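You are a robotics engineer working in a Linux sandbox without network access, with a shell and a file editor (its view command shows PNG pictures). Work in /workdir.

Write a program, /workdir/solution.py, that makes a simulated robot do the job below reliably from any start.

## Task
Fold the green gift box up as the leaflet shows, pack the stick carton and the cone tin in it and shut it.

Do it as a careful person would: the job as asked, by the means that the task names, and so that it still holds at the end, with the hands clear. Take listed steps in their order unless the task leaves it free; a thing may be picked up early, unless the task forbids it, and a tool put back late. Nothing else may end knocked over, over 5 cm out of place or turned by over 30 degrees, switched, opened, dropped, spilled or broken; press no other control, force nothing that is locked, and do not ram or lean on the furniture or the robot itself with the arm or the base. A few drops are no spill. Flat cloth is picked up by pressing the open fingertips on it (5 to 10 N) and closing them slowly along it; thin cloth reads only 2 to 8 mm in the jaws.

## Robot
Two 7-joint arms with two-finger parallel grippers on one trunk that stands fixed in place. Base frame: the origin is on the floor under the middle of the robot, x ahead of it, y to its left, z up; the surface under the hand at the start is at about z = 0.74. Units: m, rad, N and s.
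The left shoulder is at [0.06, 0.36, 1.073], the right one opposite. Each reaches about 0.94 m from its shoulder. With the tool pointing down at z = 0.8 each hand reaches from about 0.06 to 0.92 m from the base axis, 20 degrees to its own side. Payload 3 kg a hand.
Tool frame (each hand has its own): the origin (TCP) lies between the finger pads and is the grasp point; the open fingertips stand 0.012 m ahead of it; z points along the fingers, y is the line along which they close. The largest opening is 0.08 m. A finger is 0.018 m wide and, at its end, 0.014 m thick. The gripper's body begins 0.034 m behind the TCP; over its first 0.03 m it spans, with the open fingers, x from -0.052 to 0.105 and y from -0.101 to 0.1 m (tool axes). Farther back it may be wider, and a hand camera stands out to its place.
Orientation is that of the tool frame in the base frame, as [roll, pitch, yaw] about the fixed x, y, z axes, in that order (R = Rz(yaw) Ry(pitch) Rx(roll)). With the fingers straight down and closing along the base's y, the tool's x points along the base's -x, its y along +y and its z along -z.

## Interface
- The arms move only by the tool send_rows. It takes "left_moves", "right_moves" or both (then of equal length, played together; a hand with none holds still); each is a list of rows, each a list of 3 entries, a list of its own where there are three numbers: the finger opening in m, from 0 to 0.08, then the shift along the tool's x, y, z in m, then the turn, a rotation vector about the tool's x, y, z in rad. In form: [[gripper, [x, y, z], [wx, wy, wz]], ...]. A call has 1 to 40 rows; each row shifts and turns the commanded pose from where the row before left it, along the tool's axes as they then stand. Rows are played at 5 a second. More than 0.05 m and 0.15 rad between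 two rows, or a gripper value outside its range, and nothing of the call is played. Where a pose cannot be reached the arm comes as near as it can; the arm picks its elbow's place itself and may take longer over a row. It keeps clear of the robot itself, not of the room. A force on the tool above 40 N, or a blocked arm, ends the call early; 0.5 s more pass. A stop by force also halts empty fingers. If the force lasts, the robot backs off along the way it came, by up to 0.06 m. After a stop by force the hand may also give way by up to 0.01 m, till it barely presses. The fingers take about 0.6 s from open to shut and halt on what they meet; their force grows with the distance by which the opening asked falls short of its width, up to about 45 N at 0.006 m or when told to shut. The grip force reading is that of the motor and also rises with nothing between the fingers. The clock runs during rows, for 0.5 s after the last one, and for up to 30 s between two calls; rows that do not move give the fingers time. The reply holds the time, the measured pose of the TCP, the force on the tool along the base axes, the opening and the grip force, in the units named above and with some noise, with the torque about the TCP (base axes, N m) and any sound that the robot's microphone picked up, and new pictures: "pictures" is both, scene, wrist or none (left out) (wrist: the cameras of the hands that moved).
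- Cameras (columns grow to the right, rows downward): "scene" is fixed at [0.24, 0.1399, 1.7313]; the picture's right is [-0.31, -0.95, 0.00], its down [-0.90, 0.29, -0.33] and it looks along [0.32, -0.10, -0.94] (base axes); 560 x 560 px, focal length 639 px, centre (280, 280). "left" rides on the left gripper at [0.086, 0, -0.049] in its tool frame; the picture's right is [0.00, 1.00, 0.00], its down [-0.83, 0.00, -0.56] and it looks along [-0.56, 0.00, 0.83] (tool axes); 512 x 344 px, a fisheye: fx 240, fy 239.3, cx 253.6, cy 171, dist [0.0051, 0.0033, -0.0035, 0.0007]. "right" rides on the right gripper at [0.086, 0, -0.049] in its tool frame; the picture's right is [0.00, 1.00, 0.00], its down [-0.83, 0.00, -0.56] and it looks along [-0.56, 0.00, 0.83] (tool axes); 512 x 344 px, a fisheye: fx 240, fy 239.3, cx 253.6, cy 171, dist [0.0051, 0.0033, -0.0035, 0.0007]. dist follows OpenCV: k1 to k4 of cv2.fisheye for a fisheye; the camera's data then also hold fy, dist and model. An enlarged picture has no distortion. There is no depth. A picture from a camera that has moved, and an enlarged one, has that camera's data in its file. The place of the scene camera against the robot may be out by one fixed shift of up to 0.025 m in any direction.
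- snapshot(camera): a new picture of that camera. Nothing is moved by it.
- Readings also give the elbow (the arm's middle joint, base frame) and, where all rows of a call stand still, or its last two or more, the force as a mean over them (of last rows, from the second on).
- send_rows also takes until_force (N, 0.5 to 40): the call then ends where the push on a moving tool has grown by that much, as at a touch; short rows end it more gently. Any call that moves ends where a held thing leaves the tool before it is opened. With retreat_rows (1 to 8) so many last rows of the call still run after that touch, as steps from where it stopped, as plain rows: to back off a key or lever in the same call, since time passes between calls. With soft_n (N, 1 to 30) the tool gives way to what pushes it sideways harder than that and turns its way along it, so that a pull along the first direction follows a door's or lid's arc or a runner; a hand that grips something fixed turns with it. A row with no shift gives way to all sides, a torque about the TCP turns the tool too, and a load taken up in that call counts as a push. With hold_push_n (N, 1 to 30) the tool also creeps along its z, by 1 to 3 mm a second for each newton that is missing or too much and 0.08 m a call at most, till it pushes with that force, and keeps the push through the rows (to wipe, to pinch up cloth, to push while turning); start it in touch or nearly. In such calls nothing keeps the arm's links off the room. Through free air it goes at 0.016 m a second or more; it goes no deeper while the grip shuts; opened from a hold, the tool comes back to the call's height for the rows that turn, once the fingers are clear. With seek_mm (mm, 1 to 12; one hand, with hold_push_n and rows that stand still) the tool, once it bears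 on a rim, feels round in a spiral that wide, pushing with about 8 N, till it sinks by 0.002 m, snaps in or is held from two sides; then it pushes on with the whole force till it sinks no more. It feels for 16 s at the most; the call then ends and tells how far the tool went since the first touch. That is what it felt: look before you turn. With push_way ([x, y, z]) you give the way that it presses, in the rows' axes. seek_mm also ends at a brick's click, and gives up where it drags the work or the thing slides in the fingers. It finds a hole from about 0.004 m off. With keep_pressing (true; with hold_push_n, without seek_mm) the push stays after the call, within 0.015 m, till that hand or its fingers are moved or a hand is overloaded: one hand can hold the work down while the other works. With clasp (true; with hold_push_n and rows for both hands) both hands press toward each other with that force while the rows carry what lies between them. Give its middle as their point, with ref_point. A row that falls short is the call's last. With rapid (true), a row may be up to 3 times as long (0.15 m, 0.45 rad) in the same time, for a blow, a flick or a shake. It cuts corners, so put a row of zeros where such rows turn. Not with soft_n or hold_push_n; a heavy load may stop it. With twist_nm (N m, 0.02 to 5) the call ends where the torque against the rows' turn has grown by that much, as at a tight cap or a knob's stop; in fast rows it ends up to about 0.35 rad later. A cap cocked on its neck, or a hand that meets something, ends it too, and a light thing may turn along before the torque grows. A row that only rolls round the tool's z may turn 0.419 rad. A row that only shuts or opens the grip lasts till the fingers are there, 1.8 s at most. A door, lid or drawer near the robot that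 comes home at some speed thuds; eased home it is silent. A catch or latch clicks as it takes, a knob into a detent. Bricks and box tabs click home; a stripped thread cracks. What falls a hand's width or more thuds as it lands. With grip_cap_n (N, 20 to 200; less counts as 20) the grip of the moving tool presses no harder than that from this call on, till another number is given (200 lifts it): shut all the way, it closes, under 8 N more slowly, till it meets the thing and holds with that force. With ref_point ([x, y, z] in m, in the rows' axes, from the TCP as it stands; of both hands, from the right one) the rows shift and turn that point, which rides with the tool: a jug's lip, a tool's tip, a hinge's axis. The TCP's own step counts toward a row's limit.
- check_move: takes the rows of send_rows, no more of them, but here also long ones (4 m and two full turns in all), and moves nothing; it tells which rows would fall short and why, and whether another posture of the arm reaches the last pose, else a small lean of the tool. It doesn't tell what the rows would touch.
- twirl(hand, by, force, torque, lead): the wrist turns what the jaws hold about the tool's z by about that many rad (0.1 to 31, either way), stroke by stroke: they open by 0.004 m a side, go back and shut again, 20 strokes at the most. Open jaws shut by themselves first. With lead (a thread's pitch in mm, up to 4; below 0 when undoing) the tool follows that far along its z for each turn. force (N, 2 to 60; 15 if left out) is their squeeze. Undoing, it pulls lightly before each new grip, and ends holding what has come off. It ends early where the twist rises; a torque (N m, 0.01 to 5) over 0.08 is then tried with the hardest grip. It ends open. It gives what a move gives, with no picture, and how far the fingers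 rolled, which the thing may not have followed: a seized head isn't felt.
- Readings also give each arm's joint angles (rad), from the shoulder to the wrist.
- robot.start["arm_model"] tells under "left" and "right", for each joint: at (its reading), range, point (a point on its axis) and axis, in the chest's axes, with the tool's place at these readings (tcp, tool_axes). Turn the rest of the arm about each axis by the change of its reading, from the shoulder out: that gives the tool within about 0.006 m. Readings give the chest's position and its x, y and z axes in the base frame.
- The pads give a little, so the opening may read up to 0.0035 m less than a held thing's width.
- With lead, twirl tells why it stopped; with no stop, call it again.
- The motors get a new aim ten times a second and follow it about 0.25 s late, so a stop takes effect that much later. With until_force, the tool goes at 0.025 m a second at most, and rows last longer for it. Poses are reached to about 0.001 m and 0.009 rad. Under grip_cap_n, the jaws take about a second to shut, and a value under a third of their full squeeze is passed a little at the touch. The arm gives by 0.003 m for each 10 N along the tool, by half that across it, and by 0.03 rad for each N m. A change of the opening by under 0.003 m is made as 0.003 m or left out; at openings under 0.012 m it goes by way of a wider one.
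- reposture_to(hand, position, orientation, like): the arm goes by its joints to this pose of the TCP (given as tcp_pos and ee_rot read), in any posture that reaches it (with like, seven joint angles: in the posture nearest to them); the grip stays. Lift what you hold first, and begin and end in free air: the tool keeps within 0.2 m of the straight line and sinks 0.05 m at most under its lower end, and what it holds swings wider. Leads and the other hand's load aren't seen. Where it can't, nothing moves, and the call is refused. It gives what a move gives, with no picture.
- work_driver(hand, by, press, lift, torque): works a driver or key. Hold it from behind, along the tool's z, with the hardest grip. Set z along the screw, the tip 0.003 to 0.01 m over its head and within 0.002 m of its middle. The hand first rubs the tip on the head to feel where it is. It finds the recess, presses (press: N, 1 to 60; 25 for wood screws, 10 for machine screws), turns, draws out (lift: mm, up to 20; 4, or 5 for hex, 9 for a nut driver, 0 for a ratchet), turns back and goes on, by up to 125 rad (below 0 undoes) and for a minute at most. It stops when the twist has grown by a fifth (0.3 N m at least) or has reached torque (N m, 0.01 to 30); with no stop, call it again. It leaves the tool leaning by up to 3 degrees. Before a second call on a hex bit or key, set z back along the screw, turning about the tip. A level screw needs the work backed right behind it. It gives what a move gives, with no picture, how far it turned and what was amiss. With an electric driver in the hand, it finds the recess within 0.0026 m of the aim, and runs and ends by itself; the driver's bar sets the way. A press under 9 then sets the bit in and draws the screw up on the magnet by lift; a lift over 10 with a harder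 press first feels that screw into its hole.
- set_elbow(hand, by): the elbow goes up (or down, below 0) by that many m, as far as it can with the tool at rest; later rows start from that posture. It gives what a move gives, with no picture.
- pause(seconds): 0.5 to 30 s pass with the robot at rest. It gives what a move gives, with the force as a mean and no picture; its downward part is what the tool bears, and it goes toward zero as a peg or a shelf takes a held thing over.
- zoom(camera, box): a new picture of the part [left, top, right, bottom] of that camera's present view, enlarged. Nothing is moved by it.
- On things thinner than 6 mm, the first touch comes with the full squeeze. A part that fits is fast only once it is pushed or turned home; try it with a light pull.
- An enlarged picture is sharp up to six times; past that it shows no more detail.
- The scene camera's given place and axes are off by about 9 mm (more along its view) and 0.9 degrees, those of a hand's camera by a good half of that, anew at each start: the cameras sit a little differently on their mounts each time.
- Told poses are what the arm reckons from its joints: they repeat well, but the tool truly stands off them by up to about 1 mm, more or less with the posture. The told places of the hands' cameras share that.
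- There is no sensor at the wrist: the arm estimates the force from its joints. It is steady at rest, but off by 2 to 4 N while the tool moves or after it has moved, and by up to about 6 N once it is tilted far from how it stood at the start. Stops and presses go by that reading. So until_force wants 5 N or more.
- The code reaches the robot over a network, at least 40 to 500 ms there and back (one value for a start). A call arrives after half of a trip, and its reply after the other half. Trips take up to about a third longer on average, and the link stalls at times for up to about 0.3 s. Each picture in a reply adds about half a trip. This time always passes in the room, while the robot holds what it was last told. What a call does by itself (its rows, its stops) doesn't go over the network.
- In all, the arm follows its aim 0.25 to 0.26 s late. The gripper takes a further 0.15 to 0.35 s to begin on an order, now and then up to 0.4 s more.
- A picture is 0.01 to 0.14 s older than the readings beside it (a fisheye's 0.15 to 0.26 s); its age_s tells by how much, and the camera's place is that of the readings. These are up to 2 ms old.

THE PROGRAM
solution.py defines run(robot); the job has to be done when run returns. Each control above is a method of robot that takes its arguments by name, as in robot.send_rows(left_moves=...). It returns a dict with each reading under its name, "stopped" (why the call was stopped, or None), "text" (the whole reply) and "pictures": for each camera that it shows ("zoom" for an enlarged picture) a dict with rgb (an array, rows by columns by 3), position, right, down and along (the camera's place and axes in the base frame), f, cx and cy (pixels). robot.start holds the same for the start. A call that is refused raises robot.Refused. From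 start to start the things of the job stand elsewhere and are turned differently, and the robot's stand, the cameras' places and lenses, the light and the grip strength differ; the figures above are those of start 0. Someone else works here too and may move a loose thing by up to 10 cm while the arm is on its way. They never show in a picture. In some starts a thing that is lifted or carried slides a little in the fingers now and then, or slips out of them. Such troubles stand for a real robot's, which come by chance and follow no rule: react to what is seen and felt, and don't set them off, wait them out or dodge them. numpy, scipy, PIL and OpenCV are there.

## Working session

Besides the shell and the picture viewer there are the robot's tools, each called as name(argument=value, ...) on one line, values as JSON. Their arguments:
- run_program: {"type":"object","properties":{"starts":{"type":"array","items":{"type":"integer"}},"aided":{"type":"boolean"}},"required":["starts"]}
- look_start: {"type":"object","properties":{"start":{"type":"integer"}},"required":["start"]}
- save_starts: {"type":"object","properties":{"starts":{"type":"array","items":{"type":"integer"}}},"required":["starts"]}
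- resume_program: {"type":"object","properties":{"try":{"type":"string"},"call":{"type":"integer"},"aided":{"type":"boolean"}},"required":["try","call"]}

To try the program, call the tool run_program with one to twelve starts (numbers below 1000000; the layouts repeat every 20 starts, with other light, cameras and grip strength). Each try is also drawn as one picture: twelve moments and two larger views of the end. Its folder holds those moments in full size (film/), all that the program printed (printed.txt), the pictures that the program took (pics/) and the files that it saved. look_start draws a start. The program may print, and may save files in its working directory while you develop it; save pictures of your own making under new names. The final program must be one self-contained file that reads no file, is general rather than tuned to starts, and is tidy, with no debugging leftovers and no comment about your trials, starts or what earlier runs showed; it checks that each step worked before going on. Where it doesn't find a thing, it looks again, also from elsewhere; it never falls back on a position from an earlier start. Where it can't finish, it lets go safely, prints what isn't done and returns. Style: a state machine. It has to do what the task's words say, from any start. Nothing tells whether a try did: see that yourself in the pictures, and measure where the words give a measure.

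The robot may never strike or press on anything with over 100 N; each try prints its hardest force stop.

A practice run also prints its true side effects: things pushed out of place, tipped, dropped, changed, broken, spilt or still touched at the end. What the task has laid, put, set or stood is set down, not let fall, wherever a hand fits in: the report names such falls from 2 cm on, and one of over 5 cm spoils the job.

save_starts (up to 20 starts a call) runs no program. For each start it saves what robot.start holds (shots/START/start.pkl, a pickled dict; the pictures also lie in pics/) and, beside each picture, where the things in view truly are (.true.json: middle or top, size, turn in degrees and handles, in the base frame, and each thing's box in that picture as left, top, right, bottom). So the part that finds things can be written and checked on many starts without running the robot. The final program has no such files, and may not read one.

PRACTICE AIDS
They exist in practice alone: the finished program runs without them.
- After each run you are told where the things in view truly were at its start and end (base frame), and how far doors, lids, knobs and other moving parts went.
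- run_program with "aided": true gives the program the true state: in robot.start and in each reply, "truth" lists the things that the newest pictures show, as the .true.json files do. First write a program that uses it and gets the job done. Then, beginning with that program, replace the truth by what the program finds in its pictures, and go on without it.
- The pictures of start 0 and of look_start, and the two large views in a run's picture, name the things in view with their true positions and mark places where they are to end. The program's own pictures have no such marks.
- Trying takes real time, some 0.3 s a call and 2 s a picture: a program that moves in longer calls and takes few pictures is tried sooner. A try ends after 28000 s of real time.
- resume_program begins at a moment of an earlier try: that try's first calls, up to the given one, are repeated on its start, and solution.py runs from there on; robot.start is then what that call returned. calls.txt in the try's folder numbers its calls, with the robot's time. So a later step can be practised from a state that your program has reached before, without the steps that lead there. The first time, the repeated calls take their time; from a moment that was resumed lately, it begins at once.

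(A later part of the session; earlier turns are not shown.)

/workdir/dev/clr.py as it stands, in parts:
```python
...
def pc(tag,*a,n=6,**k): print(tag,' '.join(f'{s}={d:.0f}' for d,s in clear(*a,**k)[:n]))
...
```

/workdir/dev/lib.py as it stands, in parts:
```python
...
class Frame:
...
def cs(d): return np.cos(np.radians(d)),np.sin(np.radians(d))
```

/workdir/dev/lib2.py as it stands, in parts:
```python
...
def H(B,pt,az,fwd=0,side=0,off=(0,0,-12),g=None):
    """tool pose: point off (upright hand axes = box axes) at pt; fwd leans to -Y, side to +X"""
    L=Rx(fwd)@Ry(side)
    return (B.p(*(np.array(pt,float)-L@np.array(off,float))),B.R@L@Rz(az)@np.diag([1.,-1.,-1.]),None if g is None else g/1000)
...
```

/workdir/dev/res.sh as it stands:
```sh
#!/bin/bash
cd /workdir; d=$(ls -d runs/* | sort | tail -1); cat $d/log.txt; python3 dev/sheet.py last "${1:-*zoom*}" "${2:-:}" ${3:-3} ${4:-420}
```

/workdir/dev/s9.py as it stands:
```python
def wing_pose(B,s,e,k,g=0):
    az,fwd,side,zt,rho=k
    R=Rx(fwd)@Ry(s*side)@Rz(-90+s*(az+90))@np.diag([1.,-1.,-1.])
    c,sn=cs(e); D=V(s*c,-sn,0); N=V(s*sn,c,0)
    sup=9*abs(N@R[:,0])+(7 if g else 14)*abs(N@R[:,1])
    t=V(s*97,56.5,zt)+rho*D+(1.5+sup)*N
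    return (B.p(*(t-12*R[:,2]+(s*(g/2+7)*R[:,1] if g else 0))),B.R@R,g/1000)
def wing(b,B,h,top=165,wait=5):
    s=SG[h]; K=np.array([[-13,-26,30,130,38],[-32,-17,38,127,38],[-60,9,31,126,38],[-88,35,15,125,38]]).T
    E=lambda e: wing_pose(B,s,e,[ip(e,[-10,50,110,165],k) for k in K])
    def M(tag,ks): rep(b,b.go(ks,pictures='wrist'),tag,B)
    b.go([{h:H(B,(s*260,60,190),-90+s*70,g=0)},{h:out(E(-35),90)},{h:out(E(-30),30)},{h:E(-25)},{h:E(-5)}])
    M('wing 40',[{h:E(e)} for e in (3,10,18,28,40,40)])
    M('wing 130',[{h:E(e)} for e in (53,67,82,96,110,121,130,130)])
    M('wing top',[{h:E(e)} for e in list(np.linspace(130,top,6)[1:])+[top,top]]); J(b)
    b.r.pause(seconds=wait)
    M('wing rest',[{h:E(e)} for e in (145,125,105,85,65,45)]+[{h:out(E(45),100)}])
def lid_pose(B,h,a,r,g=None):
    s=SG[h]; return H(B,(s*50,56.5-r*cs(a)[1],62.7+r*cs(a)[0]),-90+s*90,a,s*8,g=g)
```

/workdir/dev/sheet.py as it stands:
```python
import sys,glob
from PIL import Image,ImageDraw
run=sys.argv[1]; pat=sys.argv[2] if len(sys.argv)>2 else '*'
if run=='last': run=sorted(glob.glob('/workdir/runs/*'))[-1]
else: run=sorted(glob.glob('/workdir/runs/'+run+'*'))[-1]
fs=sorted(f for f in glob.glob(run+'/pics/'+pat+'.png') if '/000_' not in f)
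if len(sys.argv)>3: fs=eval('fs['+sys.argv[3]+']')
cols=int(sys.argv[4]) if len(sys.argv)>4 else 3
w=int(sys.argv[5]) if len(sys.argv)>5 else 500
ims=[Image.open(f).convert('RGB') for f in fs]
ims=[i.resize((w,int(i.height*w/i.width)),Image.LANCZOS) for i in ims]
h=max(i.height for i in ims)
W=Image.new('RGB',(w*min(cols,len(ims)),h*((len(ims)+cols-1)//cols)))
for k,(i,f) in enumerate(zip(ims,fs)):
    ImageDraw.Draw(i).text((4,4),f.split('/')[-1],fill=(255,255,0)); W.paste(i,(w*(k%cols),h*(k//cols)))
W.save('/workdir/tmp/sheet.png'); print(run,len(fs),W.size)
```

```bash
cd /workdir/dev; ./res.sh '*' : 4 350 | sed -E 's/(lfe|lbe|rfe|rbe|liw|riw|low|row|lwt|rwt)=[-0-9.]* //g';  tail -2 ../runs/072*/calls.txt
```

```text
[tuck held] t=478.4 l: e=[1.  0.4 2.9] a=0.3 F=[1.9 0.  5.3] w=2.7 r: e=[-0.2 -0.1  0.1] a=0.0 F=[ 0.1  1.  -0.1] w=80.0 ey=-0.34
[wing 40] t=483.8 l: e=[-0.1 -0.5  3. ] a=0.6 F=[1.2 0.8 7.5] w=2.7 r: e=[ 0.4 -0.3 -0. ] a=0.3 F=[2.3 2.7 1.7] w=0.0 ey=-0.31
      bw=89.9 rlw=33.0 | box [-0.9 -2.1] dyaw -1.6 z 0.741 tilt 0
[wing 130] t=486.4 l: e=[ 0.4 -0.2  2.9] a=0.3 F=[-0.2  1.9  6.7] w=2.7 r: e=[-0.2 -0.3  0.2] a=0.3 F=[ 0.2 -0.4  0.8] w=0.0 ey=-0.26
      bw=90.0 fw=89.3 rlw=130.4 | box [-0.3 -1.4] dyaw -0.7 z 0.741 tilt 0
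[wing top] t=490.6 l: e=[0.7 0.1 2.7] a=0.2 F=[1.9 0.9 6.2] w=2.7 r: e=[-0.9 -0.2 -0.2] a=0.3 F=[0.  1.8 0.6] w=0.0 ey=-0.10
      bw=90.0 fw=89.4 rlw=163.6 | box [-0.  -0.3] dyaw 0.1 z 0.742 tilt 0
   J l el [0.16 0.31 1.38] [ 0.3  0.1  0.1  2.3  0.2  0.7 -1.2] r el [ 0.06 -0.1   1.28] [ 1.8  0.7 -1.   2.2  2.   0.2 -1. ]
[wing rest] t=500.4 l: e=[0.5 0.  2.7] a=0.2 F=[-0.4  2.8  4.4] w=2.7 r: e=[-0.7  0.2 -0.3] a=0.1 F=[ 0.1  1.7 -0.1] w=0.0 ey=-0.22
      bw=90.0 rlw=96.5 | box [-0.  -0.1] dyaw 0.0 z 0.742 tilt 0
repost  [ 0.1 -0.2  0.   2.6  0.   0.7 -1. ] [0.09 0.36 1.4 ]
repost  [ 0.4 -0.1 -0.1  2.6 -0.   0.7 -0.7] [ 0.11 -0.35  1.4 ]
[wing done] t=515.0 l: e=[-0.1  0.1  0. ] a=0.1 F=[ 1.2  0.9 -0.8] w=80.0 r: e=[0. 0. 0.] a=0.0 F=[-0.5  1.8  1.1] w=80.0 ey=-0.35
      bw=90.0 rlw=96.4 | box [-0.3 -0.1] dyaw -0.0 z 0.741 tilt 0
[tuck held] t=525.8 l: e=[-0.2  0.2  0. ] a=0.1 F=[ 1.3  1.2 -1.8] w=80.0 r: e=[ 0.7 -0.2  3.2] a=0.6 F=[ 0.5 -0.8  7.8] w=2.7 ey=-0.27
[wing 40] t=531.3 l: e=[ 0.   0.4 -0.5] a=0.3 F=[ 1.7  0.1 -0.8] w=0.0 r: e=[0.  0.6 3.3] a=0.6 F=[-1.9  0.1  6.8] w=2.7 ey=-0.27
      bw=90.0 llw=35.2 rlw=96.4 | box [ 0.1 -2.4] dyaw 1.3 z 0.742 tilt 0
[wing 130] t=534.0 l: e=[-0.8  0.5 -0.7] a=0.2 F=[ 0.   0.2 -0.6] w=0.0 r: e=[0.6 0.5 3.1] a=0.6 F=[-1.2  0.4  7.1] w=2.7 ey=-0.27
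      bw=90.0 fw=89.4 llw=129.6 rlw=96.4 | box [-0.5 -0.7] dyaw 0.6 z 0.742 tilt 0
[wing top] t=536.4 l: e=[-0.8 -0.5 -0.8] a=0.2 F=[-0.3 -2.7  1.4] w=0.0 r: e=[0.9 0.5 3.1] a=0.8 F=[0.4 0.7 6.8] w=2.7 ey=-0.27
      bw=90.0 fw=89.4 llw=162.6 rlw=96.4 | box [-1.5  0.6] dyaw -0.3 z 0.742 tilt 0
   J l el [0.18 0.24 1.35] [ 1.   0.3 -0.4  2.3  2.9  0.1 -2.4] r el [ 0.19 -0.27  1.36] [ 0.5  0.3  0.1  2.1  0.1  0.7 -1. ]
[wing rest] t=546.9 l: e=[-0.6 -0.6 -0.6] a=0.2 F=[ 0.5 -0.1 -1.9] w=0.0 r: e=[0.7 0.6 3.1] a=0.7 F=[-0.5 -0.5  5.3] w=2.7 ey=-0.27
      bw=90.0 llw=96.0 rlw=96.4 | box [-1.3  0.6] dyaw -0.3 z 0.742 tilt 0
repost  [ 0.3 -0.1  0.   2.6  0.   0.7 -0.7] [ 0.11 -0.34  1.4 ]
repost  [ 0.1 -0.2 -0.   2.6  0.   0.7 -1. ] [0.09 0.36 1.4 ]
[wing done] t=558.8 l: e=[0. 0. 0.] a=0.0 F=[0.  0.4 0.6] w=80.0 r: e=[0.  0.1 0. ] a=0.0 F=[-0.6  0.3  0. ] w=80.0 ey=-0.34
      fw=89.5 llw=96.0 rlw=96.4 | box [-0.9  0.6] dyaw -0.2 z 0.741 tilt 0
/workdir/runs/072_start3 12 (1400, 1050)
219 558.8 s reposture_to
220 559.2 s zoom
```

```bash
cd /workdir/dev; cat kin.py; cat >> s9.py <<'E'
def crease_pose(B,t,r,g=None,side=40,x=30,down=0):
    return H(B,(x,56.5-r*cs(t)[1],172.5+r*cs(t)[0]-down),0,t,side,g=g)
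E
cat > c9.py <<'E'
exec(open('/workdir/dev/clr.py').read())
for f in ('s3.py','s4.py','s6.py','s9.py'): exec(open('/workdir/dev/'+f).read())
B=Frame((0.48,0.06),-90)
ang={'bw':89.3,'fw':89.3,'lid':0.5,'rlw':94,'llw':94}
for n in 'lr': ang.update({n+'be':90,n+'fe':90,n+'ow':90,n+'wt':90,n+'iw':90})
for side,x,r in ((40,30,27),(30,30,26),(50,20,30)):
  for t in (0,45,75,90,100,110):
    ang['tf']=t; pc(f'{side} t={t}',B,ang,{'right':crease_pose(B,t,r,0,side,x)},skip=[('tf','tip'),('tf','mid'),('tf','up')])
E
python3 c9.py
```

```text
import numpy as np, pickle
from scipy.spatial.transform import Rotation as Rot
S=pickle.load(open('/workdir/shots/3/start.pkl','rb')); AM=S['arm_model']; CH=np.array([0,0,1.073])
def fk(h,q):
    m=AM[h]; R=np.eye(3); t=np.zeros(3); P=[]; A=[]
    for i in range(7):
        p=R@np.array(m['point'][i])+t; a=R@np.array(m['axis'][i]); P.append(p+CH); A.append(a)
        Q=Rot.from_rotvec(a*(q[i]-m['at'][i])).as_matrix(); R=Q@R; t=Q@(t-p)+p
    return R@np.array(m['tcp'])+t+CH, R@np.array(m['tool_axes']).T, np.array(P), np.array(A)
def ik(h,p,R,q0,n=60,pull=0.0,qn=None):
    q=np.array(q0,float)
    for _ in range(n):
        c,Q,P,A=fk(h,q); e=np.r_[p-c,0.3*Rot.from_matrix(R@Q.T).as_rotvec()]
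        J=np.vstack([np.cross(A,c-P).T,0.3*A.T]); Ji=J.T@np.linalg.inv(J@J.T+1e-5*np.eye(6)); d=Ji@e
        if qn is not None: d+=pull*(np.eye(7)-Ji@J)@(np.array(qn)-q)
        q+=d*min(1,0.2/max(1e-9,np.abs(d).max()))
        if np.abs(d).max()<1e-4: break
    return q,np.linalg.norm(e)
if __name__=='__main__':
    np.set_printoptions(precision=2,suppress=True)
    for q in ([0.6,0.4,0.1,2.6,1.4,0.1,-2.3],[2.4,-0.7,-2.3,2.6,-1.5,0.3,-0.1]):
        c,Q,P,A=fk('left',q); print(c,P[3],P[5],P[6])
40 t=0 r.body/tf=-4
40 t=45 r.body/tf=-3
40 t=75 r.body/tf=-3
40 t=90 r.body/tf=-3 r.body/riw=7 r.body/rwt=7 r.body/row=7 r.body/fw=8
40 t=100 r.body/rwt=-11 r.body/riw=-11 r.body/row=-10 r.body/rfe=-7 r.body/tf=-3 r.body/fw=-2
40 t=110 r.body/riw=-17 r.body/rwt=-16 r.grip/row=-14 r.grip/rwt=-14 r.body/row=-12 r.grip/rfe=-12
30 t=0 r.body/tf=1
30 t=45 r.body/tf=2
30 t=75 r.body/tf=2
30 t=90 r.body/tf=2 r.body/rwt=7 r.body/riw=7 r.body/row=8 r.body/fw=8
30 t=100 r.body/fw=-9 r.body/rwt=-6 r.body/riw=-5 r.body/rfe=-3 r.grip/row=-1 r.body/row=-1
30 t=110 r.grip/fw=-20 r.grip/rfe=-20 r.grip/row=-18 r.grip/rwt=-18 r.grip/riw=-17 r.body/riw=-6
50 t=0 r.body/tf=-8
50 t=45 r.body/tf=-8
50 t=75 r.body/tf=-7
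50 t=90 r.body/tf=-7 r.body/riw=7 r.body/rwt=7 r.body/row=7 r.body/fw=8 r.body/rlw=9
50 t=100 r.body/rwt=-10 r.body/riw=-10 r.body/row=-9 r.body/tf=-7 r.body/rfe=-6 r.grip/row=-1
50 t=110 r.body/rwt=-18 r.body/riw=-18 r.body/row=-14 r.body/rfe=-9 r.grip/row=-8 r.grip/rwt=-8
```

```bash
cd /workdir/dev; cat lib.py lib2.py; cat s9.py; cat e36.py; cat mk.sh res.sh
```

```text
import numpy as np, cv2
from scipy.spatial.transform import Rotation as Rot
from PIL import Image
np.set_printoptions(precision=4, suppress=True, linewidth=160)
TZ=0.74
def Rx(d): return Rot.from_euler('x',d,degrees=True).as_matrix()
def Ry(d): return Rot.from_euler('y',d,degrees=True).as_matrix()
def Rz(d): return Rot.from_euler('z',d,degrees=True).as_matrix()
DOWN=np.diag([-1.,1.,-1.])
def V(*a): return np.array(a,float)
class Abort(Exception): pass
class Bot:
    strict=False
    def __init__(s,robot):
        s.r=robot; s.last=robot.start; s.cmd={}; s.g={}; s.T={}; s.n=0
        for h in ('left','right'):
            s.sync(h); s.g[h]=min(0.08,max(0,robot.start[h+'_width']))
        s.take(robot.start)
    def take(s,r):
        for t in r.get('truth',[]) or []:
            s.T[t['name'].replace('green gift box ','')]=t
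    def pose(s,h):
        return np.array(s.last[h+'_tcp_pos']), Rot.from_euler('xyz',s.last[h+'_ee_rot']).as_matrix()
    def sync(s,h): s.cmd[h]=s.pose(h)
    def F(s,h): return np.array(s.last[h+'_force'])
    def rows(s,h,poses):
        p,R=s.cmd[h]; out=[]
        for q,Q,g in poses:
            out.append([float(g),(R.T@(q-p)).tolist(),Rot.from_matrix(R.T@Q).as_rotvec().tolist()]); p,R=q,Q
        return out
    def path(s,keys,step=0.04,turn=0.13):
        """keys: list of dicts hand->(p,R,g)"""
        cur={h:(*s.cmd[h],s.g[h]) for h in s.cmd}
        hs=[h for h in ('left','right') if any(h in k for k in keys)]
        out={h:[] for h in hs}
        for k in keys:
            n=k.get('n',1); tg={}
            for h in hs:
                t=k.get(h,cur[h]); t=tuple(t[i] if i<len(t) and t[i] is not None else cur[h][i] for i in range(3)); tg[h]=t
                n=max(n,int(np.ceil(np.linalg.norm(t[0]-cur[h][0])/k.get('step',step)-1e-6)),int(np.ceil(Rot.from_matrix(cur[h][1].T@t[1]).magnitude()/turn-1e-6)))
            for h in hs:
                a,b=cur[h],tg[h]; w=Rot.from_matrix(a[1].T@b[1]).as_rotvec()
                for i in range(1,n+1):
                    out[h].append((a[0]+(b[0]-a[0])*i/n,a[1]@Rot.from_rotvec(w*i/n).as_matrix(),b[2]))
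                cur[h]=b
        return out
    def go(s,keys,step=0.04,turn=0.13,**kw):
        if isinstance(keys,dict): keys=[keys]
        P=s.path(keys,step,turn); n=len(next(iter(P.values())))
        for i in range(0,n,40):
            a={h+'_moves':s.rows(h,P[h][i:i+40]) for h in P}
            r=s.r.send_rows(**a,**kw); s.last=r; s.take(r); s.n+=1
            for h in P:
                q=P[h][i:i+40][-1]; s.cmd[h]=q[:2]; s.g[h]=q[2]
            ex=s.notes(r); _jl.write(f"{r['time']:.1f} "+' '.join(f"{h[0]} {np.round(r[h+'_tcp_pos'],2)} el {np.round(r[h+'_elbow'],2)} {np.round(r[h+'_joint angles'],1)}" for h in ('left','right'))+'\n')
            if ex: print('NOTE',ex[:400])
            if r['stopped'] or 'short' in ex or 'ended' in ex:
                for h in (s.cmd if r['stopped'] and 'limit' in r['stopped'] else P): s.sync(h)
                if s.strict and 'until_force' not in kw: s.show('ABORT'); raise Abort()
                break
        return r
    def notes(s,r):
        return ' | '.join(l for l in r['text'].split('\n') if l and not l.startswith(('time:','left_','right_','chest','left joints allow','right joints allow','stops so far')) and 'picture' not in l[:12])
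    def check(s,keys):
        if isinstance(keys,dict): keys=[keys]
        P=s.path(keys,9,9)
        return s.r.check_move(**{h+'_moves':s.rows(h,P[h]) for h in P})
    def show(s,tag=''):
        o=f"[{tag}] t={s.last['time']:.1f}"
        for h in ('left','right'):
            p,R=s.pose(h); e=(p-s.cmd[h][0])*1000
            o+=f" {h[0]}: e={np.round(e,1)} a={np.degrees(Rot.from_matrix(R.T@s.cmd[h][1]).magnitude()):.1f} F={np.round(s.F(h),1)} w={s.last[h+'_width']*1000:.1f}"
        o+=f" ey={s.last['right_elbow'][1]:.2f}"
        print(o)
    def zoom(s,p,half,cam='scene'):
        c=s.r.start['pictures']['scene'] if 'scene' in (s.r.start.get('pictures') or {}) else s.scene()
        d=p-c['position']; z=d@c['along']; u=c['cx']+c['f']*(d@c['right'])/z; v=c['cy']+c['f']*(d@c['down'])/z; w=c['f']*half/z
        r=s.r.zoom(camera='scene',box=[int(max(0,u-w)),int(max(0,v-w)),int(min(560,u+w)),int(min(560,v+w))]); s.take(r); return r
    def scene(s):
        if not hasattr(s,'_sc'): s._sc=s.r.snapshot(camera='scene')['pictures']['scene']
        return s._sc
    def snap(s,cam='scene'):
        r=s.r.snapshot(camera=cam); s.take(r); return r
    def angles(s,r):
        print('   ang:',{t['name'].replace('green gift box ',''):t['now'] for t in r.get('truth',[]) if 'now' in t and abs(t['now'])>0.5}, [(t['centre'],t['yaw'],t.get('tilt')) for t in r.get('truth',[]) if t['name']=='green gift box'])
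class Frame:
    def __init__(s,c,yaw): s.o=V(c[0],c[1],TZ); s.R=Rz(yaw); s.yaw=yaw
    def p(s,x,y,z): return s.o+s.R@V(x,y,z)/1000
    def inv(s,p): return s.R.T@(p-s.o)*1000
    def tool(s,cam_az,lean_az=0,lean=0):
        """fingers down, camera towards azimuth cam_az (box frame), then body leaning towards lean_az"""
        R=Rz(cam_az)@np.diag([1.,-1.,-1.])
        ax=V(-np.sin(np.radians(lean_az)),np.cos(np.radians(lean_az)),0)
        return s.R@Rot.from_rotvec(ax*np.radians(lean)).as_matrix()@R
def boxframe(b):
    t=b.T['green gift box']; return Frame(t['centre'],t['yaw'])
def tip(p,R,off=(0,0,12)):
    return p-R@np.array(off)/1000
_jl=open('joints.txt','w',buffering=1)
_log=open('log.txt','w',buffering=1)
def print(*a):
    _log.write(' '.join(str(x) for x in a)+'\n')
def cs(d): return np.cos(np.radians(d)),np.sin(np.radians(d))
# ---- dev additions
PIV={'front wall':(0,-56.5),'back wall':(0,56.5),'left outer wall':(-108.2,0),'right outer wall':(108.2,0),'green gift box':(0,0)}
FLATPIV={'lid':(0,117.7),'tuck flap':(0,227.5),'left wall top':(-169.4,0),'right wall top':(169.4,0),'left inner wall':(-176.1,0),'right inner wall':(176.1,0)}
def tdict(r): return {t['name'].replace('green gift box ',''):t for t in r.get('truth',[])}
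def fit_truth(T,flat=False):
    P=dict(PIV); 
    if flat: P.update(FLATPIV)
    a=[];c=[]
    for k,v in P.items():
        if k in T: a.append(v); c.append((T[k].get('pivot') or T[k]['centre'])[:2])
    a=np.array(a)/1000; c=np.array(c)
    if len(a)<3: 
        t=T['green gift box']; return Frame(t['centre'],t['yaw'])
    A=a-a.mean(0); C=c-c.mean(0); th=np.arctan2((A[:,0]*C[:,1]-A[:,1]*C[:,0]).sum(),(A*C).sum())
    R=np.array([[np.cos(th),-np.sin(th)],[np.sin(th),np.cos(th)]]); o=c.mean(0)-R@a.mean(0)
    return Frame(o,np.degrees(th))
def H(B,pt,az,fwd=0,side=0,off=(0,0,-12),g=None):
    """tool pose: point off (upright hand axes = box axes) at pt; fwd leans to -Y, side to +X"""
    L=Rx(fwd)@Ry(side)
    return (B.p(*(np.array(pt,float)-L@np.array(off,float))),B.R@L@Rz(az)@np.diag([1.,-1.,-1.]),None if g is None else g/1000)
def inb(b,B,h,off=(0,0,12)):
    p,R=b.pose(h); return B.inv(p+R@np.array(off)/1000)
def rep(b,r,tag,B=None):
    b.show(tag); T=tdict(r)
    short=lambda k:''.join(w[0] for w in k.split()) if k!='lid' else 'lid'
    s=' '.join(f"{short(k)}={t["now"]:.1f}" for k,t in sorted(T.items()) if 'now' in t and abs(t['now'])>1.5)
    if 'green gift box' in T:
        t=T['green gift box']; F=fit_truth(T)
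        s+=f" | box {np.round(B.inv(F.o)[:2],1) if B else F.o} dyaw {F.yaw-(B.yaw if B else 0):.1f} z {t['centre'][2]} tilt {t.get('tilt')}"
    print('     ',s)
def look(b,cam='scene',flat=False):
    r=b.snap(cam); return fit_truth(tdict(r),flat),r
def view(b,B,tag,half=0.25,c=(0,40,40)):
    r=b.zoom(B.p(*c),half); rep(b,r,tag,B); return r
def wing_pose(B,s,e,k,g=0):
    az,fwd,side,zt,rho=k
    R=Rx(fwd)@Ry(s*side)@Rz(-90+s*(az+90))@np.diag([1.,-1.,-1.])
    c,sn=cs(e); D=V(s*c,-sn,0); N=V(s*sn,c,0)
    sup=9*abs(N@R[:,0])+(7 if g else 14)*abs(N@R[:,1])
    t=V(s*97,56.5,zt)+rho*D+(1.5+sup)*N
    return (B.p(*(t-12*R[:,2]+(s*(g/2+7)*R[:,1] if g else 0))),B.R@R,g/1000)
def wing(b,B,h,top=165,wait=5):
    s=SG[h]; K=np.array([[-13,-26,30,130,38],[-32,-17,38,127,38],[-60,9,31,126,38],[-88,35,15,125,38]]).T
    E=lambda e: wing_pose(B,s,e,[ip(e,[-10,50,110,165],k) for k in K])
    def M(tag,ks): rep(b,b.go(ks,pictures='wrist'),tag,B)
    b.go([{h:H(B,(s*260,60,190),-90+s*70,g=0)},{h:out(E(-35),90)},{h:out(E(-30),30)},{h:E(-25)},{h:E(-5)}])
    M('wing 40',[{h:E(e)} for e in (3,10,18,28,40,40)])
    M('wing 130',[{h:E(e)} for e in (53,67,82,96,110,121,130,130)])
    M('wing top',[{h:E(e)} for e in list(np.linspace(130,top,6)[1:])+[top,top]]); J(b)
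    b.r.pause(seconds=wait)
    M('wing rest',[{h:E(e)} for e in (145,125,105,85,65,45)]+[{h:out(E(45),100)}])
def lid_pose(B,h,a,r,g=None):
    s=SG[h]; return H(B,(s*50,56.5-r*cs(a)[1],62.7+r*cs(a)[0]),-90+s*90,a,s*8,g=g)
def crease_pose(B,t,r,g=None,side=40,x=30,down=0):
    return H(B,(x,56.5-r*cs(t)[1],172.5+r*cs(t)[0]-down),0,t,side,g=g)
def run(robot):
    b=Bot(robot); b.strict=True; B=Frame((0.479,0.059),-90)
    try:
        for h,o in (('right','left'),('left','right')):
            s=SG[o]; b.go({o:H(B,(s*160,0,280),-90+s*75,0,s*10,g=80)}); hold_tuck(b,B,o,89)
            wing(b,B,h); b.go({h:H(B,(-s*260,0,200),-90-s*70,g=80)})
            let_tuck(b,B,o); b.go({o:H(B,(s*220,0,280),-90+s*75,0,s*10,g=80)}); home(b,B,o); home(b,B,h); view(b,B,'wing done')
    except Abort: view(b,B,'abort')
#!/bin/bash
cd /workdir/dev; cat lib.py lib2.py "$@" > ../solution.py; python3 -m py_compile ../solution.py
#!/bin/bash
cd /workdir; d=$(ls -d runs/* | sort | tail -1); cat $d/log.txt; python3 dev/sheet.py last "${1:-*zoom*}" "${2:-:}" ${3:-3} ${4:-420}
```

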